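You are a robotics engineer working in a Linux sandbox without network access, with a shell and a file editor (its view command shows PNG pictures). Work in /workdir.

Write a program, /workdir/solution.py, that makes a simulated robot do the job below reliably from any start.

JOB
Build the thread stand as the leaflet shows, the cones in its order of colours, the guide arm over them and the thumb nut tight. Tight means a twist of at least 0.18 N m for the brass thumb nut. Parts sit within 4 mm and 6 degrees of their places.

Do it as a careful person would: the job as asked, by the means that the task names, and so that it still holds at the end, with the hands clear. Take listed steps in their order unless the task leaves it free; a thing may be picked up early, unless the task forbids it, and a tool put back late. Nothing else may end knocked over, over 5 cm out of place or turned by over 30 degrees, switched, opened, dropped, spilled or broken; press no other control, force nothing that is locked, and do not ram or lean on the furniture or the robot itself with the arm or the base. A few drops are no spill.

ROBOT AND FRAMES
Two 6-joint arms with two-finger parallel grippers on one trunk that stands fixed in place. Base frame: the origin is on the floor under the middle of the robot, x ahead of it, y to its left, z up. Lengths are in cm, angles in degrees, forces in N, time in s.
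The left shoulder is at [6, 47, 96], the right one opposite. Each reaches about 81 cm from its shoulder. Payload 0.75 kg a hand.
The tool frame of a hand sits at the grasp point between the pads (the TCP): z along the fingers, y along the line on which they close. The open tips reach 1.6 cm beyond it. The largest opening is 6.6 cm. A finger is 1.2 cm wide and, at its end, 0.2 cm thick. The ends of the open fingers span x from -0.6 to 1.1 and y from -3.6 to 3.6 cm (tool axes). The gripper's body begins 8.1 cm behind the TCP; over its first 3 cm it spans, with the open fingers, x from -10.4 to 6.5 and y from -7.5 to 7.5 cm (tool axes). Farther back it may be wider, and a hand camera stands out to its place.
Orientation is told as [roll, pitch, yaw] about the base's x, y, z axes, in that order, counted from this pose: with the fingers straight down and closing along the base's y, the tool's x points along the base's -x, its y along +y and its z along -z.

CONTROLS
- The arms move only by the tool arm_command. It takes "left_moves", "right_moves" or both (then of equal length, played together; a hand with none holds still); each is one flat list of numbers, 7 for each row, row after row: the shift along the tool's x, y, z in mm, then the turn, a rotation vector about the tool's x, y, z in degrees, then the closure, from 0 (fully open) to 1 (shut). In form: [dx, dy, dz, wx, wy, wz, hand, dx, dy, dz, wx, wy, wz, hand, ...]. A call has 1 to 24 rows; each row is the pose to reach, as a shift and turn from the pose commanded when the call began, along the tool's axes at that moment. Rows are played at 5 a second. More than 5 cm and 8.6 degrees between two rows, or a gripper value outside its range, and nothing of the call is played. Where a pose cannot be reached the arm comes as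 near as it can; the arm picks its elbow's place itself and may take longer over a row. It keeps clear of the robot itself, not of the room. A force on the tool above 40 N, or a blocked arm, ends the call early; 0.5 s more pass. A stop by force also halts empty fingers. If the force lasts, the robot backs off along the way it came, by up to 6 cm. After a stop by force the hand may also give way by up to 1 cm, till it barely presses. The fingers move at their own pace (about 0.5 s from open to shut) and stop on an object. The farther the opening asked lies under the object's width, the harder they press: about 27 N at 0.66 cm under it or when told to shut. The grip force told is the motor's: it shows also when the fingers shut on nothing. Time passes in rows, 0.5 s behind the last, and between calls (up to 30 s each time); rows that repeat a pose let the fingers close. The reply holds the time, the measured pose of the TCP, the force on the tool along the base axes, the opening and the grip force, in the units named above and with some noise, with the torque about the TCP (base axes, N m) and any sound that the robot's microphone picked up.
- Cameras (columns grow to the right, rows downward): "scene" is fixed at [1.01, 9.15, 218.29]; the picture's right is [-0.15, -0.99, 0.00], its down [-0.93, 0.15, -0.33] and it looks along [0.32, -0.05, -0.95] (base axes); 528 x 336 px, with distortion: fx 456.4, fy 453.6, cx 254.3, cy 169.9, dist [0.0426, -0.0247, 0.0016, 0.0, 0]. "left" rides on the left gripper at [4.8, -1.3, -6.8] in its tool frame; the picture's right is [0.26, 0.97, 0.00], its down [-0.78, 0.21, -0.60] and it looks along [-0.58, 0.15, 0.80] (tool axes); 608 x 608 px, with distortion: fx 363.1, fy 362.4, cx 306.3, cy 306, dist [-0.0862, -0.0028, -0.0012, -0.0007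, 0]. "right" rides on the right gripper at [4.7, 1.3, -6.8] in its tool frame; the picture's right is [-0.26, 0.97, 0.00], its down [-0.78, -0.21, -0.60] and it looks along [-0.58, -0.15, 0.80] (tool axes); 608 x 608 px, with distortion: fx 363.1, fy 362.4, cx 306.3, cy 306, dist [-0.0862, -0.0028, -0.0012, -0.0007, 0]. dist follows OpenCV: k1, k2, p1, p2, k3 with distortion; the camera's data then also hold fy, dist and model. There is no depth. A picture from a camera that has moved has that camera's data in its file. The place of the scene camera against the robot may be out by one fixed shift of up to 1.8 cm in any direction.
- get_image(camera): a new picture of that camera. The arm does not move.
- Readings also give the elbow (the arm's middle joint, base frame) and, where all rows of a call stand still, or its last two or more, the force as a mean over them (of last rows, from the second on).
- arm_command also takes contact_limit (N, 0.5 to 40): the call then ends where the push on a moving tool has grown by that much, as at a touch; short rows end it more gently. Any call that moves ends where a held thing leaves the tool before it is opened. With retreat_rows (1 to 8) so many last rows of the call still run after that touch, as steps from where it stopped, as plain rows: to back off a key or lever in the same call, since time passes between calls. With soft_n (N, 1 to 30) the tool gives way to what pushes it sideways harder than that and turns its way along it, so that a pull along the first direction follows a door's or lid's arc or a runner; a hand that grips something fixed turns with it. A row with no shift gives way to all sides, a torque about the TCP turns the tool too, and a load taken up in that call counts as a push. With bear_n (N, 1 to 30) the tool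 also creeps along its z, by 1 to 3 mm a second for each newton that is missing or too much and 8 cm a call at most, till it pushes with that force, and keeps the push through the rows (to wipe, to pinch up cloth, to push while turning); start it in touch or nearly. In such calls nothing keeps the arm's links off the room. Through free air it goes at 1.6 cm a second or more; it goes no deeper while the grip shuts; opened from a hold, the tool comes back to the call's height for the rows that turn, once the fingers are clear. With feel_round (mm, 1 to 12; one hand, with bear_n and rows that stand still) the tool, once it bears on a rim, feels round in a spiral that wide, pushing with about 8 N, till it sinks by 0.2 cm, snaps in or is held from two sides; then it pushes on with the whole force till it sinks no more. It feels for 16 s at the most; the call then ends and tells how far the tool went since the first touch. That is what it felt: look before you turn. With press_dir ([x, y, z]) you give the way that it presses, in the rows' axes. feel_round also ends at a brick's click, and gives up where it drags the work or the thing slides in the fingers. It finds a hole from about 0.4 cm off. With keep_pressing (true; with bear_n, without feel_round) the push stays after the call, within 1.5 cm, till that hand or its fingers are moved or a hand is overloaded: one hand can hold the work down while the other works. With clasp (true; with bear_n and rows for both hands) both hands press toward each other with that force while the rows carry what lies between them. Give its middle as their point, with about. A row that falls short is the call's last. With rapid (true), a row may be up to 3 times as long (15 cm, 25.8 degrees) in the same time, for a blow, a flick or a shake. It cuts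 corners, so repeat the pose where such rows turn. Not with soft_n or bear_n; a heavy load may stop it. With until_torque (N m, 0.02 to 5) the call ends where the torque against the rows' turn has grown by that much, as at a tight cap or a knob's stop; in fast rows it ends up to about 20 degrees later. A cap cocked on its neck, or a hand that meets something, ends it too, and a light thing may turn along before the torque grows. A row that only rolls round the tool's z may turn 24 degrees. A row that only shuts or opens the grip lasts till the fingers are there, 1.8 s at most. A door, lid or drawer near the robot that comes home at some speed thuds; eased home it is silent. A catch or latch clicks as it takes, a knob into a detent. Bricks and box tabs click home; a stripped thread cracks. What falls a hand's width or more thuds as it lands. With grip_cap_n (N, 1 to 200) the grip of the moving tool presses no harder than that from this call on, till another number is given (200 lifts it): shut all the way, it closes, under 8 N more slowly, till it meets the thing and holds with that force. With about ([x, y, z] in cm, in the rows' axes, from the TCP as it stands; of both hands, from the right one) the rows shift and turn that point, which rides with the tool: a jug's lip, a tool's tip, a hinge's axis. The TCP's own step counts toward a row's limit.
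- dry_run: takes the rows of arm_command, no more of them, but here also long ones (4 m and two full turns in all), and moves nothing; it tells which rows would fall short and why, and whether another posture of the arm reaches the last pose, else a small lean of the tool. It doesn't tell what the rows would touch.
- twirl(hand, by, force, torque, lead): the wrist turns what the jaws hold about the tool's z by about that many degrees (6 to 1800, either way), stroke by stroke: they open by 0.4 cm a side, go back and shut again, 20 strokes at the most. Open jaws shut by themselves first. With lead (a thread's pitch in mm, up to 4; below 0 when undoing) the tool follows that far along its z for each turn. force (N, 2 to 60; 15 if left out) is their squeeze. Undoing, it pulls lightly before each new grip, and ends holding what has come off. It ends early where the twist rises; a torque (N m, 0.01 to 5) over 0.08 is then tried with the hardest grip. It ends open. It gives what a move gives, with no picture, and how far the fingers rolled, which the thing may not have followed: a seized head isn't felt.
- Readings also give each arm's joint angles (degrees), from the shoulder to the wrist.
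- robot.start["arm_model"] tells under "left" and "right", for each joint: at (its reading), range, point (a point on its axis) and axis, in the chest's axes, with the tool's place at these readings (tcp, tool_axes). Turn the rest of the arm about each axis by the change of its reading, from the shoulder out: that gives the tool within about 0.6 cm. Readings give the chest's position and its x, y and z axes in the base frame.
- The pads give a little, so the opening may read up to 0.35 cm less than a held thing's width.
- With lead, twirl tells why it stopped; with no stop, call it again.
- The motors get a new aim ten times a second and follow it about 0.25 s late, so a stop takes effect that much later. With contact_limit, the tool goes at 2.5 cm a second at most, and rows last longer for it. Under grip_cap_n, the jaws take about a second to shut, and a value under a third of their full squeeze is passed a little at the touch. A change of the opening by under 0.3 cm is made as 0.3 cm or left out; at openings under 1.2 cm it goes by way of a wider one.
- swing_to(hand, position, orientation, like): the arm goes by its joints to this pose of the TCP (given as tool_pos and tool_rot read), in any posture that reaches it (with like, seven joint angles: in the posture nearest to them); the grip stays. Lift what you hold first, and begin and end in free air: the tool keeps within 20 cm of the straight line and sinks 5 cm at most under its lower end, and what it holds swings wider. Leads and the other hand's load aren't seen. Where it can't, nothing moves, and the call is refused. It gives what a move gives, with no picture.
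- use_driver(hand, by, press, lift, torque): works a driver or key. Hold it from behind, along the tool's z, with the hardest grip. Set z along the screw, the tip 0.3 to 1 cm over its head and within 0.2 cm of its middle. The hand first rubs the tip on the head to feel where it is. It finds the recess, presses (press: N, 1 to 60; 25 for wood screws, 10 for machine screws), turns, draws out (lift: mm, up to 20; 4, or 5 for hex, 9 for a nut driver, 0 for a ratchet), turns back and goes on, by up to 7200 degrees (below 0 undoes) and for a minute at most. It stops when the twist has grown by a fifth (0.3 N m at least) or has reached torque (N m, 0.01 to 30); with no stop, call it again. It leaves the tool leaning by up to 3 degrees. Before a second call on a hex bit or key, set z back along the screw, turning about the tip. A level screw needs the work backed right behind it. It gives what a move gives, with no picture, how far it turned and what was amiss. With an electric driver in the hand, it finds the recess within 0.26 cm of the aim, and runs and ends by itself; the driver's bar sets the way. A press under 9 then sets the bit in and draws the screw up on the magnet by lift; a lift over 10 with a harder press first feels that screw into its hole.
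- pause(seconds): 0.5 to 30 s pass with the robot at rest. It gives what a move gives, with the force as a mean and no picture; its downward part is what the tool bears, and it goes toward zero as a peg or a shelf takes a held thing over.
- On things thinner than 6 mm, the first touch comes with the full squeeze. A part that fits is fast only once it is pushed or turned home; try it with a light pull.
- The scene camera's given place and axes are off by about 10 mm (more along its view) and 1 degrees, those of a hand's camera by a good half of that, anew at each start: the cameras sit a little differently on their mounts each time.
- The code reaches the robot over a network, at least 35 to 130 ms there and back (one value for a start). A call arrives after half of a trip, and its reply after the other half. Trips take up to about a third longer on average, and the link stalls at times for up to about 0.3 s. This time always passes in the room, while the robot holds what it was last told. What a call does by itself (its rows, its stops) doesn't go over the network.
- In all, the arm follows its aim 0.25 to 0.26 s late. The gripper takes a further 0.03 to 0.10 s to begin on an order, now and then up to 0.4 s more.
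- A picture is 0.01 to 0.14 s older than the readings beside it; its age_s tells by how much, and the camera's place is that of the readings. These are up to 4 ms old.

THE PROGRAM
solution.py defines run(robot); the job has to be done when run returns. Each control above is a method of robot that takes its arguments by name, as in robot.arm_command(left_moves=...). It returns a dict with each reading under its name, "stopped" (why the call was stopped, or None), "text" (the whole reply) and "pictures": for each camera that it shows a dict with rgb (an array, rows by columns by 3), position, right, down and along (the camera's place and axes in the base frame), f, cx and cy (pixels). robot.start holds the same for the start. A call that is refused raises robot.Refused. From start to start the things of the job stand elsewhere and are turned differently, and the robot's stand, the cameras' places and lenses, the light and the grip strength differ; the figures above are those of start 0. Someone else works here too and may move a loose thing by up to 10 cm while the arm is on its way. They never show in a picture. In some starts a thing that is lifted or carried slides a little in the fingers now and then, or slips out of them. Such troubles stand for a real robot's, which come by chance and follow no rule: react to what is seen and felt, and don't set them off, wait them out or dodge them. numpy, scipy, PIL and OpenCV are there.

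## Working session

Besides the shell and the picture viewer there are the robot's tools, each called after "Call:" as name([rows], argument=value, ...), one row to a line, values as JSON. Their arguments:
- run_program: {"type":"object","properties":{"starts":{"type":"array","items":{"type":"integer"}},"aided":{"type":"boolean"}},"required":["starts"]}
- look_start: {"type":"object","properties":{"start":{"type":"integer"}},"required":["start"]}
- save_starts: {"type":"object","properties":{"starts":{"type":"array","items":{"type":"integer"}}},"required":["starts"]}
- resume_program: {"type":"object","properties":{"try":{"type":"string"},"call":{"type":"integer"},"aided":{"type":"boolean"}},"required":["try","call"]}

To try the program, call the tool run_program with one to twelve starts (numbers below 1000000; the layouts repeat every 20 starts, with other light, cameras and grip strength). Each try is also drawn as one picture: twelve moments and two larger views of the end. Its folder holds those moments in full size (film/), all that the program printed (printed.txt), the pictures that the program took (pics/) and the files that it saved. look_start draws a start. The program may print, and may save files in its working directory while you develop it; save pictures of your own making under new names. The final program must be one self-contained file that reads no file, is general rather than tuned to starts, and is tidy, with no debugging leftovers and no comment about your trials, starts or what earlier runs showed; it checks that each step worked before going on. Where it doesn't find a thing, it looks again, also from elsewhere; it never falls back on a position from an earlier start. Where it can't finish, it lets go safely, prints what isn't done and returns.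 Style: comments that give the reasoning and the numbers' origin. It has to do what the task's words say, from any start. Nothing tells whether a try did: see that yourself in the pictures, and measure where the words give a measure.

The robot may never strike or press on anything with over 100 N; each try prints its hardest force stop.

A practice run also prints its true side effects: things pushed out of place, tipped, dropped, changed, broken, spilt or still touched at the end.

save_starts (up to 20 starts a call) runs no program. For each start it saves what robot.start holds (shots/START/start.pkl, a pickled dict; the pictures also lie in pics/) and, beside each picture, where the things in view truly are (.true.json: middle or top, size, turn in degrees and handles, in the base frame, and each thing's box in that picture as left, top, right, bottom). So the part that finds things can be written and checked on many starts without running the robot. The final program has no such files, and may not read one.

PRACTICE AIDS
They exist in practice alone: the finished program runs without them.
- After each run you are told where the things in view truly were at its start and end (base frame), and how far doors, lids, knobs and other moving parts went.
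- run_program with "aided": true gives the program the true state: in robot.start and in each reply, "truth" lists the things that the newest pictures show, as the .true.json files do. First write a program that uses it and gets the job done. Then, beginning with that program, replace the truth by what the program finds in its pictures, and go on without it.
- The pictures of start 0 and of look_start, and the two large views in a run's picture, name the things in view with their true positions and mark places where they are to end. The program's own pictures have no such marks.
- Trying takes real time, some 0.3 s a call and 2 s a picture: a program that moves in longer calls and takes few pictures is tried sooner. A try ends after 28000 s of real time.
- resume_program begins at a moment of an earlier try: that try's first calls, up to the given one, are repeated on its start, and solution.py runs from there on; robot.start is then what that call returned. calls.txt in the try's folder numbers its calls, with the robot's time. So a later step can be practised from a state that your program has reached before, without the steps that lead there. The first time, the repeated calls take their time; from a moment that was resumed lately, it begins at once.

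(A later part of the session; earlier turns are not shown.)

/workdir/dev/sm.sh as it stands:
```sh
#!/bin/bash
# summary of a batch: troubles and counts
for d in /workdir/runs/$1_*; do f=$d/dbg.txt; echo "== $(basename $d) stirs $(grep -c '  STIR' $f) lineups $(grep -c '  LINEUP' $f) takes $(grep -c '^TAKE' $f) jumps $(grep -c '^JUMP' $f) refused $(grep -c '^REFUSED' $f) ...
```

```bash
cd /workdir; dev/sm.sh 031 20; for s in 144 149 141 145; do echo "=== $s"; grep -E "^(MODE|DROP|BLIND|LAYDOWN|PRINT|LOSE|MOVED|TAKE|TROUBLE)" runs/031_start$s/dbg.txt | cut -c1-140 | tail -22; done
```

```text
== 031_start141 stirs 0 lineups 2 takes 6 jumps 0 refused 0 END calls 211 pics 80 cpu 112 rss 214
LOSE spin16 [44.9   4.74  4.45]
MOVED spin16 [44.9   4.74  0.  ] [44.66  4.57  1.  ]
LOSE spin16 [44.68  4.56  1.  ]
MOVED spin16 [44.68  4.56  1.  ] [44.68  4.56  0.  ]
== 031_start144 stirs 0 lineups 12 takes 20 jumps 1 refused 0 END calls 670 pics 273 cpu 310 rss 226
LOSE spin16 [ 49.73 -29.34   5.64]
MOVED spin16 [ 49.73 -29.34   0.  ] [ 49.67 -29.3    0.6 ]
LOSE dish3 [31.83 10.59  3.31]
LOSE slee6 [ 32.8  -11.43   3.15]
LOSE cone1 [30.26 19.91  3.1 ]
LOSE mast17 [ 49.7  -35.11   5.6 ]
MOVED mast17 [ 49.7  -35.11   0.  ] [ 49.68 -34.88   0.61]
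LOSE mast17 [ 49.68 -34.88   0.61]
MOVED mast17 [ 49.68 -34.88   0.61] [ 49.68 -34.88   0.  ]
== 031_start145 stirs 0 lineups 8 takes 11 jumps 2 refused 0 END calls 608 pics 255 cpu 332 rss 231
LOSE thum9 [30.   -7.09  2.17]
MOVED thum9 [33.28 -4.53 -0.  ] [33.11 -4.89 -0.  ]
MOVED thum9 [33.14 -4.82 -0.  ] [33.57 -4.7   0.  ]
LOSE dish4 [34.79  2.5  -0.11]
MOVED thum9 [33.48 -4.83 -0.02] [33.21 -4.92 -0.  ]
SOUND ['heard: thud']
LOSE slee8 [43.57  4.55 12.4 ]
MOVED slee8 [43.57  4.55  0.  ] [43.53  4.74  4.8 ]
MOVED thum9 [33.17 -4.88 -0.  ] [33.72 -5.3   0.  ]
MOVED thum9 [33.72 -5.3   0.  ] [33.28 -4.88  0.  ]
LOSE slee8 [43.55  4.73  4.79]
MOVED slee8 [43.55  4.73  4.79] [43.55  4.73  0.  ]
MOVED thum9 [33.32 -4.97 -0.  ] [33.67 -4.44 -0.  ]
MOVED thum9 [33.66 -4.44 -0.  ] [33.19 -4.82 -0.  ]
MOVED thum9 [33.19 -4.82 -0.  ] [33.87 -4.55 -0.  ]
MOVED thum9 [33.87 -4.55 -0.  ] [33.35 -4.99 -0.  ]
MOVED thum9 [33.4  -4.93 -0.02] [33.78 -5.34 -0.  ]
MOVED thum9 [33.78 -5.34 -0.  ] [33.36 -5.05 -0.  ]
MOVED thum9 [33.36 -5.03 -0.02] [33.79 -5.33 -0.  ]
MOVED thum9 [33.79 -5.33 -0.  ] [33.36 -4.99 -0.  ]
== 031_start147 stirs 0 lineups 15 takes 17 jumps 1 refused 1 END calls 532 pics 200 cpu 242 rss 235
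LOSE spin16 [44.84  5.15  4.03]
MOVED spin16 [44.84  5.15  0.  ] [44.73  4.91  1.  ]
LOSE dish3 [45.02 -4.42 10.92]
MOVED dish3 [45.02 -4.42  0.  ] [44.75 -4.56  3.21]
LOSE slee8 [44.65  4.82 11.09]
MOVED slee8 [44.65  4.82  0.  ] [44.7   4.74  4.79]
LOSE cone6 [ 44.83 -14.22  10.25]
MOVED cone6 [ 44.83 -14.22   0.  ] [ 44.77 -14.22   3.45]
MOVED cone2 [51.75 27.04 -0.02] [43.3  24.83 -0.  ]
LOSE mast17 [50.65 -4.65  5.36]
MOVED mast17 [50.65 -4.65  0.  ] [50.76 -4.74  1.  ]
LOSE guid13 [50.76 -4.7  22.92]
MOVED guid13 [50.76 -4.7   0.  ] [50.79 -4.71 19.96]
== 031_start149 stirs 0 lineups 6 takes 15 jumps 0 refused 0 END calls 374 pics 147 cpu 208 rss 236
LOSE spin16 [ 50.14 -28.52   5.77]
MOVED spin16 [ 50.14 -28.52   0.  ] [ 50.09 -28.51   0.6 ]
LOSE dish5 [50.35 21.08  3.1 ]
LOSE slee10 [32.05 -2.96  3.21]
== 031_start152 stirs 1 lineups 14 takes 18 jumps 2 refused 2 END calls 638 pics 261 cpu 295 rss 235
LOSE dish5 [33.66  4.7   0.05]
LOSE slee12 [49.92  0.59 11.74]
MOVED slee12 [49.92  0.59  0.  ] [49.67  0.51  4.8 ]
LOSE cone1 [34.87  0.15  0.  ]
LOSE guid13 [37.35  2.49  0.15]
LOSE thum11 [55.43  0.66 24.76]
MOVED thum11 [55.43  0.66  0.  ] [55.44  0.51 22.44]
=== 144
TAKE #480 cone2 [44.11 30.53 -0.01] left tilt 0 heading -23 grip [0.  0.  7.4] cost 0.0 cpu 239
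TAKE #510 mast17 [ 49.67 -34.91   0.59] right tilt 43 heading -2 grip [ 0.   0.  17.6] cost 1.4 cpu 253
DROP #518 mast17 [ 49.46 -34.98   5.23]
TROUBLE in check_load 520 Slipped the mast slipped out of the right hand
PRINT #520 the mast slipped out of the right hand
LOSE mast17 [ 49.7  -35.11   5.6 ]
MOVED mast17 [ 49.7  -35.11   0.  ] [ 49.68 -34.88   0.61]
LOSE mast17 [ 49.68 -34.88   0.61]
MOVED mast17 [ 49.68 -34.88   0.61] [ 49.68 -34.88   0.  ]
PRINT #554 the mast isn't on its seat
TAKE #589 mast17 [ 48.38 -34.07  -0.  ] right tilt 43 heading 0 grip [ 0.   0.  17.6] cost 1.4 cpu 282
TROUBLE in take 590 Trouble the mast isn't where it was
PRINT #590 the mast isn't where it was
TAKE #625 mast17 [ 48.37 -34.    -0.  ] right tilt 43 heading 0 grip [ 0.   0.  17.6] cost 1.5 cpu 295
TROUBLE in take 626 Trouble the mast isn't where it was
PRINT #626 the mast isn't where it was
TAKE #661 mast17 [ 48.35 -34.01  -0.  ] right tilt 43 heading 0 grip [ 0.   0.  17.6] cost 1.5 cpu 308
TROUBLE in take 663 Trouble the mast isn't where it was
PRINT #663 the mast isn't where it was
TROUBLE in install 663 Trouble too many tries have failed
PRINT #663 giving up: too many tries have failed
PRINT #670 not done: mast: 0 of 1 in place; guide arm: 0 of 1 in place; thumb nut: 0 of 1 in place; the thumb nut isn't tight
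=== 149
LOSE slee10 [32.05 -2.96  3.21]
TAKE #295 slee10 [34.62 -1.26  0.  ] left tilt 10 heading -59 grip [0.  0.  2.1] cost 0.1 cpu 148
TROUBLE in take 296 Trouble the sleeve isn't where it was
PRINT #296 the sleeve isn't where it was
TAKE #319 slee10 [34.44 -1.15  0.  ] left tilt 10 heading -59 grip [0.  0.  2.1] cost 0.1 cpu 164
TROUBLE in take 321 Trouble the sleeve isn't where it was
PRINT #321 the sleeve isn't where it was
TAKE #330 slee10 [34.46 -1.26  0.  ] left tilt 10 heading -59 grip [0.  0.  2.1] cost 0.1 cpu 173
TROUBLE in take 332 Trouble the sleeve isn't where it was
PRINT #332 the sleeve isn't where it was
TAKE #336 slee10 [34.64 -1.46 -0.  ] left tilt 10 heading -59 grip [0.  0.  2.1] cost 0.1 cpu 179
TROUBLE in take 338 Trouble the sleeve isn't where it was
PRINT #338 the sleeve isn't where it was
TAKE #359 slee10 [34.46 -1.22 -0.  ] left tilt 10 heading -59 grip [0.  0.  2.1] cost 0.1 cpu 196
TROUBLE in take 361 Trouble the sleeve isn't where it was
PRINT #361 the sleeve isn't where it was
TAKE #365 slee10 [34.68 -1.46 -0.  ] left tilt 10 heading -59 grip [0.  0.  2.1] cost 0.1 cpu 204
TROUBLE in take 367 Trouble the sleeve isn't where it was
PRINT #367 the sleeve isn't where it was
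TROUBLE in install 367 Trouble too many tries have failed
PRINT #367 giving up: too many tries have failed
PRINT #374 not done: sleeve: 0 of 3 in place; cone: 0 of 3 in place; mast: 0 of 1 in place; guide arm: 0 of 1 in place; thumb nut: 0 of 1 in
=== 141
PRINT #53 the spindle slipped out of the right hand
LOSE spin16 [44.9   4.74  4.45]
MOVED spin16 [44.9   4.74  0.  ] [44.66  4.57  1.  ]
LOSE spin16 [44.68  4.56  1.  ]
MOVED spin16 [44.68  4.56  1.  ] [44.68  4.56  0.  ]
PRINT #92 the spindle isn't on its seat
TAKE #109 spin14 [ 50.32 -25.44   0.6 ] right tilt 0 heading 26 grip [0.  0.  8.2] cost 0.0 cpu 60
TAKE #149 spin16 [43.31  8.61 -0.  ] left tilt 10 heading -46 grip [0.  0.  8.2] cost 0.1 cpu 80
TROUBLE in take 150 Trouble the spindle isn't where it was
PRINT #150 the spindle isn't where it was
TAKE #166 spin16 [43.42  8.68 -0.  ] left tilt 10 heading -46 grip [0.  0.  8.2] cost 0.1 cpu 90
TROUBLE in take 168 Trouble the spindle isn't where it was
PRINT #168 the spindle isn't where it was
TAKE #185 spin16 [43.5   8.65 -0.  ] left tilt 10 heading -46 grip [0.  0.  8.2] cost 0.1 cpu 99
TROUBLE in take 186 Trouble the spindle isn't where it was
PRINT #186 the spindle isn't where it was
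TAKE #202 spin16 [43.49  8.68 -0.  ] left tilt 10 heading -46 grip [0.  0.  8.2] cost 0.1 cpu 109
TROUBLE in take 204 Trouble the spindle isn't where it was
PRINT #204 the spindle isn't where it was
TROUBLE in install 204 Trouble too many tries have failed
PRINT #204 giving up: too many tries have failed
PRINT #211 not done: spindle: 1 of 3 in place; dish: 0 of 3 in place; sleeve: 0 of 3 in place; cone: 0 of 3 in place; mast: 0 of 1 in place;
=== 145
MOVED slee8 [43.57  4.55  0.  ] [43.53  4.74  4.8 ]
MOVED thum9 [33.17 -4.88 -0.  ] [33.72 -5.3   0.  ]
MOVED thum9 [33.72 -5.3   0.  ] [33.28 -4.88  0.  ]
LOSE slee8 [43.55  4.73  4.79]
MOVED slee8 [43.55  4.73  4.79] [43.55  4.73  0.  ]
PRINT #359 the sleeve isn't on its seat
MOVED thum9 [33.32 -4.97 -0.  ] [33.67 -4.44 -0.  ]
MOVED thum9 [33.66 -4.44 -0.  ] [33.19 -4.82 -0.  ]
MOVED thum9 [33.19 -4.82 -0.  ] [33.87 -4.55 -0.  ]
MOVED thum9 [33.87 -4.55 -0.  ] [33.35 -4.99 -0.  ]
TAKE #398 slee7 [28.7   7.75 -0.01] right tilt 10 heading 67 grip [0.  0.  2.1] cost 0.1 cpu 203
MOVED thum9 [33.4  -4.93 -0.02] [33.78 -5.34 -0.  ]
MOVED thum9 [33.78 -5.34 -0.  ] [33.36 -5.05 -0.  ]
TAKE #467 slee6 [34.51  8.77 -0.02] left tilt 0 heading -53 grip [0.  0.  2.1] cost 0.0 cpu 246
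PRINT #531 no sleeve is to be found for the open seats
MOVED thum9 [33.36 -5.03 -0.02] [33.79 -5.33 -0.  ]
MOVED thum9 [33.79 -5.33 -0.  ] [33.36 -4.99 -0.  ]
PRINT #566 no sleeve is to be found for the open seats
PRINT #602 no sleeve is to be found for the open seats
TROUBLE in install 602 Trouble too many tries have failed
PRINT #602 giving up: too many tries have failed
PRINT #608 not done: sleeve: 2 of 3 in place; cone: 0 of 3 in place; mast: 0 of 1 in place; guide arm: 0 of 1 in place; thumb nut: 0 of 1 in
```

```bash
cd /workdir; cat src/a_geometry.py src/b_shapes.py
```

```text
import itertools
import math

import cv2
import numpy as np
from scipy.spatial.transform import Rotation

# ---------------------------------------------------------------------------------------------
# Geometry. Lengths are in cm. A pose is a 4 x 4 matrix; a twist is [shift, turn in radians].
# ---------------------------------------------------------------------------------------------

UP = np.array([0.0, 0.0, 1.0])
FINGERS_DOWN = np.diag([-1.0, 1.0, -1.0])
DEG = math.pi / 180


def unit(v):
    v = np.asarray(v, float)
    return v / np.linalg.norm(v, axis=-1, keepdims=True)


def rot(vector):
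    return cv2.Rodrigues(np.asarray(vector, float))[0]


def rotvec(R):
    return Rotation.from_matrix(R).as_rotvec()


def rz(degrees):
    return rot(UP * degrees * DEG)


def pose(R=None, p=(0, 0, 0)):
    T = np.eye(4)
    if R is not None:
        T[:3, :3] = R
    T[:3, 3] = p
    return T


def inv(T):
    return pose(T[:3, :3].T, -T[:3, :3].T @ T[:3, 3])


def apply(T, points):
    return np.asarray(points, float) @ T[:3, :3].T + T[:3, 3]


def nudged(T, twist):
    return pose(rot(twist[3:]) @ T[:3, :3], T[:3, 3] + twist[:3])


def twist_between(A, B):
    return np.r_[B[:3, 3] - A[:3, 3], rotvec(B[:3, :3] @ A[:3, :3].T)]


def raised(T, height):
    return pose(T[:3, :3], T[:3, 3] + UP * height)


def apart(A, B):
    """The level distance between two poses."""
    return np.linalg.norm(A[:2, 3] - B[:2, 3])


def carried(twists, lever):
    """The same twists (one a column), told about a point `lever` farther on."""
    return np.vstack([twists[:3] + np.cross(twists[3:].T, lever).T, twists[3:]])


def both_ways(R):
    return np.kron(np.eye(2), R)


def angle(a, b):
    return math.degrees(math.acos(np.clip(unit(a) @ unit(b), -1, 1)))


def bearing(v):
    return math.degrees(math.atan2(v[1], v[0]))


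def wrapped(degrees, period=360):
    return (degrees + period / 2) % period - period / 2


def spread(shift, turn):
    """Covariance of a twist from its standard deviations in cm and degrees."""
    return np.diag(np.r_[np.broadcast_to(shift, 3), np.broadcast_to(turn, 3) * DEG] ** 2)


def grip_axes(heading, tilt):
    """Tool axes with level jaws, the fingers `tilt` degrees from straight down toward `heading`.

    The hand camera is then under the fingers, where it sees a held part's foot and the seat below."""
    return rz(heading) @ rot([0, -tilt * DEG, 0]) @ FINGERS_DOWN


def to_rpy(R):
    return Rotation.from_matrix(R @ FINGERS_DOWN).as_euler("xyz", degrees=True)


def from_rpy(rpy):
    return Rotation.from_euler("xyz", rpy, degrees=True).as_matrix() @ FINGERS_DOWN


class Kinematics:
    """An arm as robot.start describes it: yaw, shoulder, elbow and a wrist of three crossing axes."""
    JOINTS = [0, 1, 3, 4, 5, 6]  # the third of the seven readings has no range

    def __init__(self, start, side):
        model = start["arm_model"][side]
        chest = pose(np.array(start["chest axes"], float).T, start["chest position"])
        self.points = apply(chest, np.array(model["point"])[self.JOINTS])
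        self.axes = unit(np.array(model["axis"])[self.JOINTS] @ chest[:3, :3].T)
        self.range = np.array(model["range"], float)[self.JOINTS]
        u, _, vt = np.linalg.svd(np.array(model["tool_axes"]).T)
        self.tool = chest @ pose(u @ vt, model["tcp"])
        self.tool, self.points, self.axes = self.chain(-np.array(model["at"], float)[self.JOINTS])
        self.shoulder = self.points[1]
        upper, fore = self.points[2] - self.points[1], self.points[4] - self.points[2]
        self.upper, self.fore = np.linalg.norm(upper), np.linalg.norm(fore)
        self.upper_lean = math.atan2(upper[0], upper[2])
        self.hand = np.linalg.norm(self.tool[:3, 3] - self.points[4])
        self.signs = np.sign(self.axes[[0, 3, 5], 2])

    def chain(self, q):
        """The tool's pose, and a point on each joint's axis with that axis."""
        R, p, points, axes = np.eye(3), np.zeros(3), np.empty((6, 3)), np.empty((6, 3))
        for j in range(6):
            points[j], axes[j] = R @ self.points[j] + p, R @ self.axes[j]
            R = R @ rot(self.axes[j] * q[j] * DEG)
            p = points[j] - R @ self.points[j]
        return pose(R, p) @ self.tool, points, axes

    def forward(self, q):
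        return self.chain(q)[0]

    def jacobian(self, q):
        """The tool's twist for one degree of each joint."""
        T, points, axes = self.chain(q)
        return np.vstack([np.cross(axes, T[:3, 3] - points).T, axes.T]) * DEG

    def inverse(self, T):
        """Joint angles with the elbow up and the forearm rolled by 90 degrees at most, or None."""
        w = T[:3, 3] - self.hand * T[:3, 2] - self.shoulder
        d = np.linalg.norm(w)
        if not 5 < d < self.upper + self.fore - 0.02:
            return None
        yaw, lean = math.atan2(w[1], w[0]), math.atan2(math.hypot(w[0], w[1]), w[2])
        shoulder = lean - math.acos((self.upper ** 2 + d * d - self.fore ** 2) / (2 * self.upper * d)) - self.upper_lean
        fore = lean + math.acos((self.fore ** 2 + d * d - self.upper ** 2) / (2 * self.fore * d))
        M = (rot(UP * yaw) @ rot([0, fore, 0])).T @ T[:3, :3] @ self.tool[:3, :3].T
        s = math.copysign(1, M[0, 2])
        wrist = math.atan2(s * M[1, 2], s * M[0, 2]), s * math.acos(np.clip(M[2, 2], -1, 1)), math.atan2(s * M[2, 1], -s * M[2, 0])
        return np.degrees([yaw * self.signs[0], shoulder, fore - shoulder,
                           wrist[0] * self.signs[1], wrist[1], wrist[2] * self.signs[2]])

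    @staticmethod
    def nearest(q, like):
        """Of the wrist's two postures for the same pose, the one nearer to `like`."""
        flipped = np.r_[q[:3], wrapped(q[3] + 180), -q[4], wrapped(q[5] + 180)]
        return min((q, flipped), key=lambda c: np.abs(c - like).sum())

    def refined(self, q, T):
        """Joint readings are rounded to 0.1 degrees (1 mm at full reach); the tool's pose is finer."""
        weights = np.r_[[1 / 0.01] * 3, [1 / (0.03 * DEG)] * 3]
        rows = np.vstack([self.jacobian(q) * weights[:, None], np.eye(6) / 0.05])
        misses = np.r_[twist_between(self.forward(q), T) * weights, np.zeros(6)]
        return q + np.linalg.lstsq(rows, misses, rcond=None)[0]

    def levers(self, q):
        """Gravity's lever (m) about each joint, summed over the elbow, the wrist and the hand."""
        T, points, axes = self.chain(q)
        masses = np.array([points[2], points[4], points[4] + 8 * T[:3, 2]])
        arms = np.cross(masses[None] - points[:, None], -UP) @ axes[:, :, None]
        return (arms[..., 0] * (np.arange(6)[:, None] < [2, 3, 6])).sum(1) / 100


class Lens:
    def __init__(self, picture):
        self.f = np.array([picture["f"], picture.get("fy", picture["f"])], float)
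        self.c = np.array([picture["cx"], picture["cy"]], float)
        self.dist = np.array(picture.get("dist", np.zeros(5)), float)

    def project(self, points):
        z = np.maximum(points[..., 2], 1e-3)
        x, y = np.clip(points[..., 0] / z, -9, 9), np.clip(points[..., 1] / z, -9, 9)
        k1, k2, p1, p2, k3 = self.dist
        r2 = np.minimum(x * x + y * y, 2.5)  # farther out the polynomial would fold points back into view
        gain = 1 + r2 * (k1 + r2 * (k2 + r2 * k3))
        u = x * gain + 2 * p1 * x * y + p2 * (r2 + 2 * x * x)
        v = y * gain + p1 * (r2 + 2 * y * y) + 2 * p2 * x * y
        return np.stack([u, v], -1) * self.f + self.c


def camera_pose(picture):
    u, _, vt = np.linalg.svd(np.array([picture["right"], picture["down"], picture["along"]], float).T)
    return pose(u @ vt, picture["position"])


# ---------------------------------------------------------------------------------------------
# Shapes: the edges a thing shows from a viewpoint, and the volume by which it hides others
# ---------------------------------------------------------------------------------------------

CIRCLE = np.c_[np.cos(np.arange(32) * math.pi / 16), np.sin(np.arange(32) * math.pi / 16)]


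def oblong(x0, x1, y0, y1):
    return np.array([[x1, y0], [x1, y1], [x0, y1], [x0, y0]], float)


SQUARE = oblong(-1, 1, -1, 1)


def ring(outline, z):
    return np.c_[outline, np.full(len(outline), float(z))]


def rounded(corners, radius, inset=0.0):
    """A convex polygon (anticlockwise) with rounded corners, drawn in by `inset`."""
    corners, out = np.asarray(corners, float), []
    for before, corner, after in zip(np.roll(corners, 1, 0), corners, np.roll(corners, -1, 0)):
        n1, n2 = (unit([d[1], -d[0]]) for d in (corner - before, after - corner))
        centre = corner - radius * (n1 + n2) / (1 + n1 @ n2)
        out += [centre + (radius - inset) * unit(n1 + s * (n2 - n1)) for s in np.linspace(0, 1, 6)]
    return np.array(out)


class Shape:
    """Edge samples with their two faces' normals, and convex pieces for the hiding test."""

    def __init__(self, spacing=0.31, rough=0.02):
        """`spacing` is in cm between samples (3 to 14 pixels in the hand cameras); `rough` is how far an edge
        may show from where it is modelled, through rounded corners, gloss or a soft outline."""
        self.spacing, self.rough, self.pieces = spacing, rough, []
        self.points, self.steps, self.left, self.right = (np.zeros((0, 3)) for _ in range(4))
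        self.crease, self.sunk = np.zeros(0, bool), np.zeros(0)

    def loft(self, rings, creases=(), upright_creases=False, skip=()):
        """Join rings that run outward along the bottom, up the outside, inward and down the bore."""
        rings = np.array(rings, float)
        turned = np.roll(rings, -1, 1)
        normals = np.cross(turned[:-1] - rings[1:], turned[1:] - rings[:-1])
        normals /= np.linalg.norm(normals, axis=2, keepdims=True) + 1e-12
        level = np.broadcast_to(UP, (1,) + rings.shape[1:])
        normals = np.concatenate([-level, normals, level])
        heights = rings[:, :, 2].mean(1)
        for k in range(len(rings)):
            if k not in skip:
                # An edge inside a bore's mouth is in view if the spot straight above it is.
                sunk = heights[:k + 1].max() - heights[k]
                self.add_edges(rings[k], turned[k], normals[k], normals[k + 1], k in creases, sunk)
            if k and heights[k] > heights[k - 1] + 1e-3:
                self.add_edges(rings[k - 1], rings[k], np.roll(normals[k], 1, 0), normals[k], upright_creases, 0.0)
                planes, corners = np.vstack([normals[k], UP, -UP]), np.vstack(rings[k - 1:k + 1])
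                self.pieces.append((planes, (corners @ planes.T).max(0), corners))
        self.centre = (self.points.min(0) + self.points.max(0)) / 2
        self.radius = np.linalg.norm(self.points - self.centre, axis=1).max()
        return self

    def lathe(self, profile, at=(0, 0), outline=CIRCLE, **marks):
        return self.loft([ring(outline * r + at, z) for r, z in profile], **marks)

    def block(self, x0, x1, y0, y1, z0, z1, **marks):
        return self.loft([ring(oblong(x0, x1, y0, y1), z) for z in (z0, z1)], **marks)

    def add_edges(self, a, b, left, right, crease, sunk):
        count = np.ceil(np.linalg.norm(b - a, axis=1) / self.spacing).astype(int)
        i = np.repeat(np.arange(len(a)), count)
        steps = (b - a)[i] / count[i, None]
        number = np.arange(len(i)) - np.repeat(np.cumsum(count) - count, count) + 0.5
        self.points = np.vstack([self.points, a[i] + number[:, None] * steps])
        self.steps = np.vstack([self.steps, steps])
        self.left, self.right = np.vstack([self.left, left[i]]), np.vstack([self.right, right[i]])
        self.crease, self.sunk = np.r_[self.crease, np.full(len(i), crease)], np.r_[self.sunk, np.full(len(i), sunk)]

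    def showing(self, eye):
        """The samples that face an eye given in the shape's frame, and which of them are outline."""
        ray = eye - self.points
        left, right = (ray * self.left).sum(1) > 0, (ray * self.right).sum(1) > 0
        index = np.flatnonzero((left != right) | (self.crease & left))
        return index, (left != right)[index]

    def hides(self, eye, points, margin):
        """Which points lie behind the shape, grown by `margin` (all in the shape's frame)."""
        hidden, rays = np.zeros(len(points), bool), points - eye
        nearest = np.clip(rays @ (self.centre - eye) / (rays * rays).sum(1), 0, 1)[:, None] * rays + eye
        near = np.flatnonzero(np.linalg.norm(nearest - self.centre, axis=1) < self.radius + 0.2 + abs(margin))
        for planes, offsets, _ in self.pieces if len(near) else ():
            gap = offsets + margin - planes @ eye
            if margin < 0:
                gap[-2:] -= 0.9 * margin  # pieces that are stacked must not part
            rate = rays[near] @ planes.T
            t = gap / np.where(np.abs(rate) < 1e-9, 1e-9, rate)
            hidden[near] |= np.where(rate < 0, t, 0).max(1) < np.where(rate >= 0, t, 1).min(1)
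        return hidden


def cylinder(radius, z0, z1, x=0.0, y=0.0):
    return pose(None, [x, y, (z0 + z1) / 2]), [0, 0, (z1 - z0) / 2, radius]


def cuboid(x0, x1, y0, y1, z0, z1, frame=np.eye(4)):
    return frame @ pose(None, [(x0 + x1) / 2, (y0 + y1) / 2, (z0 + z1) / 2]), [(x1 - x0) / 2, (y1 - y0) / 2, (z1 - z0) / 2, 0]


class Kind:
    """A sort of thing: its edges, its colour class, and the solids that the hands keep clear of.

    `symmetry` is the turn about its upright axis after which it looks the same (0: any turn)."""

    def __init__(self, name, paint, symmetry, shape, solids):
        self.name, self.paint, self.symmetry, self.shape, self.solids = name, paint, symmetry, shape, solids
        self.height = shape.points[:, 2].max()


# The kit's sizes, measured by fitting these outlines to close pictures of the parts. Each origin is in
# the middle of the underside, except where told.
PITCH, SOCKET_X, PLATE_TOP, BOSS_TOP, SOCKET_TOP = 9.5, 6.0, 1.0, 3.2, 5.2  # the base's holes end on its plate
RACK_FLOOR, RACK_TOP, RACK_SPINDLES, RACK_MAST = 0.6, 3.6, (7.5, 3.0, -1.5), -7.0
SPINDLE_TOP, MAST_SHOULDER, TENON_TOP, STUD_TOP, HUB_TOP = 9.5, 19.0, 20.75, 21.95, 1.8
DISH_FLOOR, DISH_TOP = 0.25, 1.6
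NUT_COLLAR, THREAD = 0.5, 0.1  # the collar slips over the stud before the thread (M6) takes hold
LEAFLET_FACE = pose(rot([0, 30.2 * DEG, 0]), [0, 0, 0.5])  # x into the sheet, z up along it
LEAFLET_WIDTH, LEAFLET_LENGTH = 42.0, 30.0


def base_kind():
    """Origin under the middle boss, x toward the socket."""
    corners = [(-3.88, 13.92), (-3.88, -13.92), (4.47, -13.92), (8.27, -2.86), (8.27, 2.86), (4.47, 13.92)]
    shape = Shape(0.4).loft([ring(rounded(corners, 1.9, inset), z) for inset, z in ((0, 0), (0, 0.8), (0.06, 0.94), (0.2, 1))])
    solids = [cuboid(-3.9, 5.5, -13.9, 13.9, 0, 1), cuboid(5.5, 8.3, -9, 9, 0, 1), cuboid(4.8, 7.2, -1.2, 1.2, 1, SOCKET_TOP)]
    for y in (-PITCH, 0, PITCH):
        shape.lathe([(1.4, 1), (1.2, BOSS_TOP), (0.54, BOSS_TOP), (0.43, 3.1), (0.43, 2.2)], (0, y), creases=(0, 1, 3), skip=(4,))
        solids.append(cylinder(1.35, 1, BOSS_TOP, 0, y))
    shape.lathe([(1.2, 1), (1.2, SOCKET_TOP), (0.7, SOCKET_TOP), (0.63, 5.1), (0.63, 4.2)], (SOCKET_X, 0), SQUARE,
                creases=(0, 1, 3), upright_creases=True, skip=(4,))
    return Kind("base", "slate", 360, shape, solids)


def guide_kind():
    """Origin under the hub's hole, x pointing away from the cross bar."""
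    stem, bar = (-5.3, -1.2, -0.6, 0.6, 0, 1.2), (-6.7, -5.3, -10.7, 10.7, 0, 1.2)
    shape = Shape().lathe([(1.2, 0), (1.2, HUB_TOP), (0.48, HUB_TOP), (0.43, 1.7), (0.43, 0.8)], outline=SQUARE,
                          creases=(1, 3), upright_creases=True, skip=(4,))
    shape.block(*stem, creases=(1,)).block(*bar, creases=(1,), upright_creases=True)
    for y in (-PITCH, 0, PITCH):
        shape.lathe([(0.49, 1.2), (0.49, 1.25)], (-SOCKET_X, y), CIRCLE[::2], creases=(1,), skip=(0,))
    return Kind("guide arm", "white", 360, shape, [cuboid(-1.2, 1.2, -1.2, 1.2, 0, HUB_TOP), cuboid(*stem), cuboid(*bar)])


def leaflet_kind():
    """Origin at the middle of the lower edge; the sheet leans back along x."""
    edge = oblong(-0.03, 0.03, -LEAFLET_WIDTH / 2, LEAFLET_WIDTH / 2)
    shape = Shape(0.8).loft([ring(edge, 0.5), ring(edge, 0.5) + LEAFLET_FACE[:3, 2] * LEAFLET_LENGTH])
    return Kind("leaflet", "white", 360, shape, [cuboid(-0.2, 0.6, -21.2, 21.2, 0, LEAFLET_LENGTH, LEAFLET_FACE),
                                                 cuboid(0, 19.3, -21, 21, 0, 0.5)])


BASE, GUIDE, LEAFLET = base_kind(), guide_kind(), leaflet_kind()
CROSS_BAR = Kind("cross bar", GUIDE.paint, 360, GUIDE.shape, GUIDE.solids[2:])
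RACK = Kind("rack", "vivid", 180, Shape(0.4).block(-2.2, 2.2, -10, 10, 0, RACK_TOP, creases=(0, 1), upright_creases=True),
            [cuboid(-2.2, 2.2, -10, 10, 0, RACK_TOP)])
# The rods' feet are left out: polished steel mirrors what it is near, and a hole's rim is easily taken for them.
SPINDLE = Kind("spindle", None, 0, Shape(0.2, 0.03).lathe([(0.4, 0), (0.4, 9.4), (0.3, SPINDLE_TOP)], creases=(2,), skip=(0,)),
               [cylinder(0.4, 0, SPINDLE_TOP)])
MAST = Kind("mast", None, 90,
            Shape(0.25, 0.04).lathe([(0.6, 0), (0.6, MAST_SHOULDER), (0.39, MAST_SHOULDER), (0.39, TENON_TOP)], outline=SQUARE,
                                    creases=(1, 3), upright_creases=True, skip=(0,)).lathe([(0.29, TENON_TOP), (0.29, STUD_TOP)], skip=(0,)),
            [cuboid(-0.6, 0.6, -0.6, 0.6, 0, MAST_SHOULDER), cylinder(0.45, MAST_SHOULDER, STUD_TOP)])
DISH = Kind("dish", "white", 0,
            Shape().lathe([(3, 0.14), (3, 0.45), (2.85, 0.45), (2.85, 0.25), (1, 0.25), (1, 1.6), (0.42, 1.6), (0.42, 0.6)],
                          creases=(1, 5, 6), skip=(2, 3, 4, 7)),
            [cylinder(3, 0, 0.35), cylinder(1, 0, 1.6)])
SLEEVE = Kind("sleeve", "black", 0,
              Shape(0.25).lathe([(1.54, 0), (1.64, 0.15), (1.37, 2.96), (1.22, 3.18), (0.44, 3.18), (0.44, 2.2)], creases=(4,), skip=(5,)),
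              [cylinder(1.6, 0, 3.2)])
CONE = Kind("cone", "vivid", 0,
            Shape(rough=0.04).lathe([(2.05, 0), (2.05, 0.67), (2.58, 0.91), (2.8, 1.46), (2.04, 8.45), (1.75, 8.97), (1.34, 9.07), (1.29, 10),
                           (0.99, 10), (0.99, 9)], creases=(1, 6, 7, 8), skip=(9,)),
            [cylinder(2.8, 0, 4), cylinder(2.5, 4, 6.5), cylinder(2.25, 6.5, 9), cylinder(1.3, 9, 10)])
NUT = Kind("thumb nut", "vivid", 0,
           Shape().lathe([(0.7, 0), (0.7, 0.45), (1.22, 0.45), (1.37, 0.58), (1.37, 1.18), (1.22, 1.42), (0.31, 1.42), (0.31, 0.4)],
                         creases=(6,), skip=(7,)),
           [cylinder(1.4, 0, 1.42)])


def finger_shape(side):
    """A finger in the tool's frame, y counted from its pad: a wedge that bulges behind its middle."""
    rings = [[(1.9, 0.6, -8.1), (1.9, 2.8, -8.1), (-1.9, 2.8, -8.1), (-1.9, 0.3, -8.1)],
             [(2.7, 0.65, -5.5), (2.5, 2.9, -5.5), (-2.7, 2.9, -5.5), (-2.7, 0.6, -5.5)],
             [(2.1, 0.6, -4), (1.97, 2.61, -4), (-2.17, 2.61, -4), (-2.17, 0.55, -4)],
             [(0.83, 0, 1.66), (0.83, 0.17, 1.66), (-0.16, 0.17, 1.63), (-0.16, 0, 1.63)]]
    rings = (np.array(rings) * [1, side, 1])[:, ::side]
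    return Shape().loft(rings[2:], skip=(0,)), Shape().loft(rings)


FINGER_TIPS, FINGERS = zip(finger_shape(1), finger_shape(-1))
# The rest of the hand as blocks in the tool's frame: rail, hand camera, the block opposite it, and wrist.
HAND_BLOCKS = [(-2.8, 2.8, -7.5, 7.5, -11, -8.1), (4, 6.6, -2.9, 2.9, -9.2, -6.4), (-10.5, -3, -2.7, 2.7, -14.6, -9.4),
               (-3.2, 3.2, -3.2, 3.2, -23, -11)]
HAND = Shape(2.0)
for hand_block in HAND_BLOCKS:
    HAND.block(*hand_block)
```

```bash
cd /workdir; cat src/e_scene.py
```

```text
# ---------------------------------------------------------------------------------------------
# The scene: finding things, and keeping track of them from picture to picture
# ---------------------------------------------------------------------------------------------

CELL = 0.4  # cm; the maps of the bench cover what the arms can reach in front of the robot
GRID = np.stack(np.meshgrid(np.arange(18, 86, CELL), np.arange(-66, 60, CELL), indexing="ij"), -1)
# For each kind that is found by its colour: how many there are, and the height at which it is widest.
SOUGHT = {BASE: (1, 1.0), RACK: (1, 2.2), CONE: (3, 4.0), DISH: (3, 0.5), SLEEVE: (3, 1.6), GUIDE: (1, 0.8), NUT: (1, 0.9)}
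# How far a fitted outline may be off because the model is simpler than the thing (cm, degrees).
ROUGHNESS = {LEAFLET: spread(0.06, 0.15), CONE: spread(0.05, 0.4), RACK: spread(0.04, 0.2)}
FINE = spread(0.015, 0.08)
IN_A_HOLE = spread(0.03, [0.6, 0.6, 1.5])  # 0.3 mm of play in a hole 3 cm deep


def hue_of(tones):
    """Log colours without their brightness, as directions."""
    return unit(tones - tones.mean(-1, keepdims=True) + 1e-9)


def footprint(kind, yaw, grow=0.0):
    """The kind's solids from above as a mask on the grid's cells, with its origin in the middle."""
    half = int((np.linalg.norm(kind.shape.points[:, :2], axis=1).max() + 2.5) / CELL)
    cells = np.stack(np.meshgrid(*[np.arange(-half, half + 1) * CELL] * 2, indexing="ij"), -1) @ rz(yaw)[:2, :2]
    gaps = [np.linalg.norm(np.maximum(np.abs(cells - frame[:2, 3]) - size[:2], 0), axis=2) - size[3] for frame, size in kind.solids]
    return (np.min(gaps, 0) <= grow).astype(np.float32)


class Shot:
    """A picture with the arm that took it, and what it showed."""

    def __init__(self, arm, view):
        self.arm, self.view, self.fits = arm, view, {}
        self.seen, self.missed = set(), set()

    @property
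    def camera(self):
        return self.arm.tool @ self.arm.camera_seat()

    def pixels(self, points):
        return self.view.lens.project(apply(inv(self.camera), points))


class Scene:
    def __init__(self, belief, arms):
        self.belief, self.arms, self.things = belief, arms, []
        self.rng = np.random.default_rng(0)
        self.bench_colour, self.leaflet_hues = {}, None
        self.bare = np.zeros(GRID.shape[:2], bool)  # cells that have been seen as bare bench
        heights = np.ix_([arm.slot.start + 8 for arm in arms], [arm.slot.start + 8 for arm in arms])
        belief.cov[heights] += BENCH_HEIGHT_DOUBT ** 2

    def all(self, kind):
        return [thing for thing in self.things if thing.kind is kind]

    def one(self, kind):
        return max(self.all(kind), key=lambda thing: thing.sightings, default=None)

    def count(self, kind):
        """How many things of a kind are accounted for."""
        return len(self.all(kind)) - len(self.strays(kind))

    def strays(self, kind):
        """Loose things that were gone when last looked for, or that only one picture has shown."""
        return [thing for thing in self.all(kind) if (thing.misses or thing.sightings < 2) and not thing.seat and not thing.holder]

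    def add(self, kind, place, doubt, link=None):
        self.things.append(Thing(self.belief, kind, place, doubt, link))
        return self.things[-1]

    def unknown_solids(self):
        """What isn't modelled is given a wide berth: the wall behind the leaflet, and the gear that lies
        beyond the rack's end, which is lower than 12 cm."""
        leaflet, rack, solids = self.one(LEAFLET), self.one(RACK), []
        if leaflet:
            solids.append(cuboid(21, 60, -150, 150, 0, 100, pose(None, leaflet.place[:3, 3])))
        if rack:
            solids.append(cuboid(5, 40, -80, -19, 0, 12, pose(None, rack.place[:3, 3])))
        return solids

    def riders(self, thing):
        return [other for other in self.things if other.seat and other.seat.parent is thing]

    def jostle(self, rod):
        """A rod that has been touched may lean by its play (0.8 degrees), and takes along what is on it."""
        link = self.belief.blank().T
        for thing in [rod] + self.riders(rod):
            link[thing.slot] = carried(np.eye(6), thing.place[:3, 3] - apply(rod.place, 1.5 * UP))
            thing.loosen(spread(0.02, [0.5, 0.5, 1.0 * bool(thing.kind.symmetry)]) * (thing is not rod))
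        self.belief.cov += link @ spread(0, [0.4, 0.4, 1.5 * bool(rod.kind.symmetry)]) @ link.T

    def bed(self, rod):
        """A rod that is home has its foot in the middle of its hole's floor."""
        seat = rod.seat
        relation = held_against(rod.frame, lambda: seat.parent.frame(seat.frame))
        self.belief.absorb(relation, pose(rod.place[:3, :3], seat.place[:3, 3]), np.diag([600.0] * 3 + [0.0] * 3), np.zeros(6))

    def screens(self, shot, but=()):
        """All that can hide a thing. Margins cover what is rough in the hands' shapes and places."""
        screens = [(thing.kind.shape, thing.world, 0.03) for thing in self.things if thing not in but]
        for arm in self.arms:
            own = arm is shot.arm
            screens += [(shape, place, 0.08 if own else 0.35) for shape, place in arm.fingers(arm.tool)]
            screens += [] if own else [(HAND, arm.tool, 0.5)]
        return screens

    def develop(self, arm, picture):
        """Make a shot of a picture: find the bench's colour in it, and mask the fingers."""
        arm.read_picture(picture)
        shot = Shot(arm, View(picture))
        view = shot.view
        ground = ring(GRID[::4, ::4].reshape(-1, 2), 0)
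        ground = ground[(ground[:, 0] > 25) & (ground[:, 0] < 60) & (np.abs(ground[:, 1]) < 35)]
        ground = ground[view.inside(shot.pixels(ground))]
        ground = ground[~hidden_by(self.screens(shot), shot.camera[:3, 3], ground)]
        if len(ground) > 30:
            colours = pick(view.rgb, shot.pixels(ground)[None])[0]
            colours = colours[(colours.min(1) > 0.75 * colours.max(1)) & (colours.min(1) > 60)]
            if len(colours) > 30:
                self.bench_colour[arm] = np.median(colours, 0)
        view.bench_colour = self.bench_colour.get(arm, view.bench_colour)
        if arm.seatings < 3 and arm.width > 6:
            arm.seatings += self.seat_camera(shot)
            view.maps.clear()
        for shape, place in arm.fingers(arm.tool):
            for _, _, corners in shape.pieces:
                between = np.vstack([corners + s * (np.roll(corners, 4, 0) - corners) for s in (0, 0.25, 0.5)])
                cv2.fillConvexPoly(view.free, cv2.convexHull(shot.pixels(apply(place, between)).astype(np.int32)), 0)
        view.free = cv2.erode(view.free, np.ones((7, 7)))
        return shot

    def fit(self, shot, frame, shape, paint, screens, roughness):
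        """Fit a shape at `frame`; gives the fit and a function that takes it into the belief."""
        relation = held_against(frame, shot.arm.camera_frame)
        place, slope = relation()
        fit = Fit(shot.view, shot.camera, shape, paint, place, slope @ self.belief.cov @ slope.T + roughness, screens, self.rng)

        def accept(worth=1.0):
            damping = worth * np.linalg.inv(np.eye(6) + fit.information @ roughness)
            self.belief.absorb(relation, fit.place, damping @ fit.information, damping @ fit.pull)

        return fit, accept

    def seat_camera(self, shot):
        """The open fingers, in the camera's own picture, tell how it sits on the hand."""
        shape = Shape()
        for tip, side in zip(FINGER_TIPS, (1, -1)):
            shape.loft(np.reshape(tip.pieces[0][2], (2, 4, 3)) + [0, side * shot.arm.width / 2, 0], skip=(0,))
        fit, accept = self.fit(shot, shot.arm.frame, shape, "black", [], spread(0.06, 0.4))
        shot.fits["fingers"] = fit
        if fit.support > 0.6 and fit.contrast > 0.6:
            accept()
            return True
        return False

    def fit_thing(self, shot, thing, screens):
        return self.fit(shot, thing.frame, thing.kind.shape, thing.kind.paint, screens, ROUGHNESS.get(thing.kind, FINE))

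    def grant_jump(self, shots, thing, jumps):
        """Grant the least of the `jumps`, each a doubt, with which the thing fits clearly better in some picture.
        Gives the pictures with the best fit first, or none if the thing has stayed put."""
        def fits(jump):
            thing.loosen(jump)
            found = [self.fit_thing(shot, thing, self.screens(shot, [thing]))[0] for shot in shots]
            thing.loosen(-jump)
            return found

        best, granted = fits(0), None
        for jump in jumps:
            if all(fit.support > 0.6 and fit.surprise < 3 for fit in best if fit.in_view):
                break
            wider = fits(jump)
            if any(new.support > 0.5 and (new.evidence > 1.2 * old.evidence + 1.5 or old.surprise > 4) for old, new in zip(best, wider)):
                best, granted = wider, jump
        if granted is None:
            return []
        thing.loosen(granted)
        return sorted(shots, key=lambda shot: -best[shots.index(shot)].support)

    def measure(self, shot, thing, strict=False, worth=1.0):
        """Look for a thing where it is expected. A thing that is new has to show more plainly."""
        kind = thing.kind
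        screens = self.screens(shot, [thing] + [stray for stray in self.strays(kind) if strict and stray.misses])
        fit, accept = self.fit_thing(shot, thing, screens)
        shot.fits[thing] = fit
        if strict:
            plain = fit.support > 0.55 and fit.contrast > (0.3 if kind is LEAFLET else 0.45) and fit.share > 0.55
            plain = plain and (kind in (BASE, LEAFLET) or self.stands_free(thing, fit.place))
        else:
            # A thing in a hand is known to be there, and the hand's shadow may take its colour away.
            vouched = fit.contrast > 0.4 or not kind.paint or (thing.holder and fit.in_view and fit.blur < 8)
            plain = fit.support > (0.4 if vouched else 0.5)
        # A wide search finds a few edges anywhere; it has to rest on a good part of the thing, or on a close view.
        if plain and fit.surprise < 5 and (fit.blur < 8 or fit.share > 0.3 or fit.edges.weight.sum() > 35):
            accept(worth)
            shot.seen.add(thing)
            thing.sightings, thing.misses = thing.sightings + 1, 0
            if kind is CONE:
                thing.hue = thing.hue + self.hue_at(shot, apply(thing.world, np.outer(np.arange(2, 7.5, 0.5), UP)), screens)
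            return True
        if fit.in_view and fit.share > 0.55:
            shot.missed.add(thing)
            thing.misses += 1
        return False

    def stands_free(self, thing, place):
        """No thing can be where another one is."""
        others = Room(self, [other for other in self.things if other is thing or other.misses], surroundings=False)
        points = apply(place, thing.kind.shape.points[::3])
        return np.quantile(others.distances(np.c_[points, np.zeros(len(points))]), 0.1) > 0.05

    @staticmethod
    def hue_at(shot, points, screens):
        """The sum of the hues at those of the points that are in plain view."""
        px = shot.pixels(points)
        plain = shot.view.inside(px) & ~hidden_by(screens, shot.camera[:3, 3], points)
        return plain @ hue_of(pick(shot.view.balanced(), px[None])[0])

    def track(self, shot):
        """Big fixed things go first: they pin the camera down, which narrows the search for the rest."""
        order = {BASE: 0, RACK: 1, LEAFLET: 3, SPINDLE: 4, MAST: 4}
        for thing in sorted(self.things, key=lambda thing: order.get(thing.kind, 2)):
            if not thing.holder:
                self.measure(shot, thing)

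    def from_above(self, shot, height, image):
        """An image laid onto the level plane at a height, and where that plane is in plain view."""
        px = shot.pixels(np.dstack([GRID, np.full(GRID.shape[:2], height)]))
        return pick(image, px), pick(shot.view.free, px) * shot.view.inside(px)

    def guesses(self, shot, kind):
        """Poses at which a patch of the kind's colour has about its footprint, the best first."""
        height = SOUGHT[kind][1]
        paint, clear = self.from_above(shot, height, shot.view.paint(kind.paint))
        cells = np.argwhere(clear * paint > 0.2)
        known = [(thing.kind.shape, thing.world, 0.3) for thing in self.things if thing.seat or thing.holder or not thing.misses]
        taken = cells[hidden_by(known, shot.camera[:3, 3], ring(GRID[tuple(cells.T)], height))]
        clear[tuple(taken.T)] = 0
        evidence = (2 * paint - 1) * clear
        yaws = np.arange(0, kind.symmetry or 1, 6)
        scores = []
        for yaw in yaws:
            inner, outer = footprint(kind, yaw, -0.3 * (not kind.symmetry)), footprint(kind, yaw, 2.2) - footprint(kind, yaw, 0.9)
            scores.append(cv2.filter2D(evidence, -1, 0.6 * inner / inner.sum() - 0.4 * outer / outer.sum(), borderType=cv2.BORDER_CONSTANT))
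        scores, found = np.array(scores), []
        while len(found) < SOUGHT[kind][0] + 3 and scores.max() > 0.4:
            k, i, j = np.unravel_index(scores.argmax(), scores.shape)
            found.append(pose(rz(yaws[k]), [*GRID[i, j], 0]))
            near = np.linalg.norm(GRID - GRID[i, j], axis=2) < max(kind.shape.radius * 0.8, 2)
            scores[np.abs(wrapped(yaws - yaws[k])) < 40] *= ~near
        return found

    def discover(self, shot, kind):
        """Add the things of a kind that this picture shows and that aren't known yet."""
        for guess in self.guesses(shot, kind):
            if len(self.all(kind)) == SOUGHT[kind][0] and not set(self.strays(kind)) - shot.seen:
                break
            # The guess was made through this camera, so it shares the camera's errors.
            camera, slope = shot.arm.camera_frame()
            link = carried(slope, guess[:3, 3] - camera[:3, 3])
            ray = guess[:3, 3] - camera[:3, 3]
            link[:2] -= np.outer(ray[:2] / ray[2], link[2])
            link[2:5] = 0
            link[5] *= bool(kind.symmetry)
            reach = 0.4 + 0.2 * kind.shape.radius
            self.try_out(shot, kind, guess, spread([reach, reach, 0.01], [0.1, 0.1, 5 * bool(kind.symmetry)]), link)

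    def try_out(self, shot, kind, place, doubt, link):
        """Test a guess. If all of its kind are known already, it is the nearest one that went missing."""
        trial = self.add(kind, place, doubt, link)
        found = self.measure(shot, trial, strict=True)
        if found and len(self.all(kind)) <= SOUGHT.get(kind, (1,))[0]:
            return
        self.things.remove(trial)
        shot.missed.discard(trial)
        shot.seen.discard(trial)
        if found:
            thing = min((stray for stray in self.strays(kind) if stray not in shot.seen),
                        key=lambda stray: (not stray.misses, np.linalg.norm(stray.place[:3, 3] - trial.place[:3, 3])))
            turn = wrapped(bearing(thing.place[:3, 0]) - bearing(trial.place[:3, 0]))
            thing.move_to(*trial.frame(pose(rz(turn - wrapped(turn, kind.symmetry or 360)))), np.zeros((6, 6)))
            thing.hue, shot.fits[thing] = trial.hue, shot.fits[trial]
            shot.seen.add(thing)
            shot.missed.discard(thing)
            for rider in self.riders(thing):
                rider.move_to(*rider.seat.linked(), IN_A_HOLE)
        self.belief.drop_last()

    def map_bench(self, shot):
        """Note where the picture shows bare bench: grey, and neither much lighter nor darker than the rest."""
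        tone, clear = self.from_above(shot, 0.0, shot.view.balanced())
        self.bare |= (clear > 0.9) & (np.ptp(tone, axis=2) < 0.09) & (tone.mean(2) > -0.35) & (tone.mean(2) < 0.12)

    def take_in(self, shot):
        """All that is done with any picture: track what is known, and look for what is missing."""
        self.track(shot)
        for kind, (count, _) in SOUGHT.items():
            if (kind is BASE or self.all(BASE)) and self.count(kind) < count:
                self.discover(shot, kind)
            if kind is BASE and self.all(BASE) and not self.all(LEAFLET):
                # The leaflet stands behind the base, facing the robot.
                place, link = self.one(BASE).frame(pose(None, [11, 0, 0]))
                self.try_out(shot, LEAFLET, place, spread([2.5, 6, 0.01], [0.1, 0.1, 2.5]), link)
        if self.all(BASE):
            self.map_bench(shot)
        if self.leaflet_hues is None and self.one(LEAFLET) in shot.seen:
            self.read_leaflet(shot)

    def read_leaflet(self, shot):
        """The cones are the three big patches of colour in the drawing of the finished stand, lower left."""
        left, up = np.meshgrid(np.arange(18, 3, -0.1), np.arange(8, 1.5, -0.1))
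        leaflet = self.one(LEAFLET)
        points = apply(leaflet.place @ LEAFLET_FACE, np.dstack([0 * left, left, up]))
        px = shot.pixels(points)
        if not (shot.view.inside(px).all() and pick(shot.view.free, px).min() > 0.5) or hidden_by(
                self.screens(shot, [leaflet]), shot.camera[:3, 3], points[::8, ::8].reshape(-1, 3)).any():
            return
        tone = pick(shot.view.balanced(), px)
        tone -= np.median(tone, (0, 1))  # the paper's own tint
        mask = cv2.erode((np.ptp(tone, axis=2) > 0.45).astype(np.uint8), np.ones((3, 3)))
        _, labels, stats, middles = cv2.connectedComponentsWithStats(mask)
        areas = np.r_[stats[1:, cv2.CC_STAT_AREA], 0, 0, 0, 0]
        largest = np.argsort(-areas)[:4]
        if areas[largest[2]] > max(100, 2 * areas[largest[3]]):  # 1 square cm; a drawn cone has about 3
            patches = sorted(largest[:3] + 1, key=lambda label: middles[label, 0])
            self.leaflet_hues = [unit(hue_of(tone[labels == label]).sum(0)) for label in patches]
```

```bash
cd /workdir; grep -il "slipped" runs/0[0-2]*/printed.txt runs/030*/printed.txt; grep -i "slipped" runs/0[0-2]*/printed.txt runs/030*/printed.txt | head; for d in runs/028* runs/029* runs/030*; do echo "$(basename $d) jumps $(grep -c '^JUMP' $d/dbg.txt) moved $(grep -c '^MOVED' $d/dbg.txt) $(grep -c '^TAKE' $d/dbg.txt)"; done; du -sh runs; df -h /workdir | tail -1
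```

```text
runs/017_start51/printed.txt
runs/017_start51/printed.txt:#118 the spindle slipped out of the right hand
028_start100 jumps 2 moved 0 17
028_start103 jumps 1 moved 0 17
028_start105 jumps 4 moved 0 17
028_start106 jumps 3 moved 0 16
028_start112 jumps 8 moved 0 17
028_start114 jumps 3 moved 0 15
028_start115 jumps 3 moved 0 15
028_start116 jumps 0 moved 0 15
028_start118 jumps 0 moved 0 15
028_start119 jumps 1 moved 0 15
029_start103 jumps 1 moved 0 3
029_start105 jumps 0 moved 0 3
029_start106 jumps 1 moved 0 4
029_start116 jumps 1 moved 0 3
030_start109 jumps 3 moved 0 15
030_start117 jumps 5 moved 0 15
030_start121 jumps 2 moved 1 16
030_start122 jumps 5 moved 0 15
030_start124 jumps 0 moved 0 15
030_start127 jumps 1 moved 0 5
030_start128 jumps 2 moved 0 15
030_start130 jumps 1 moved 0 15
030_start133 jumps 2 moved 0 15
030_start51 jumps 1 moved 0 15
8.3G	runs
/dev/vda        252G  9.8G   72G  13% /
```

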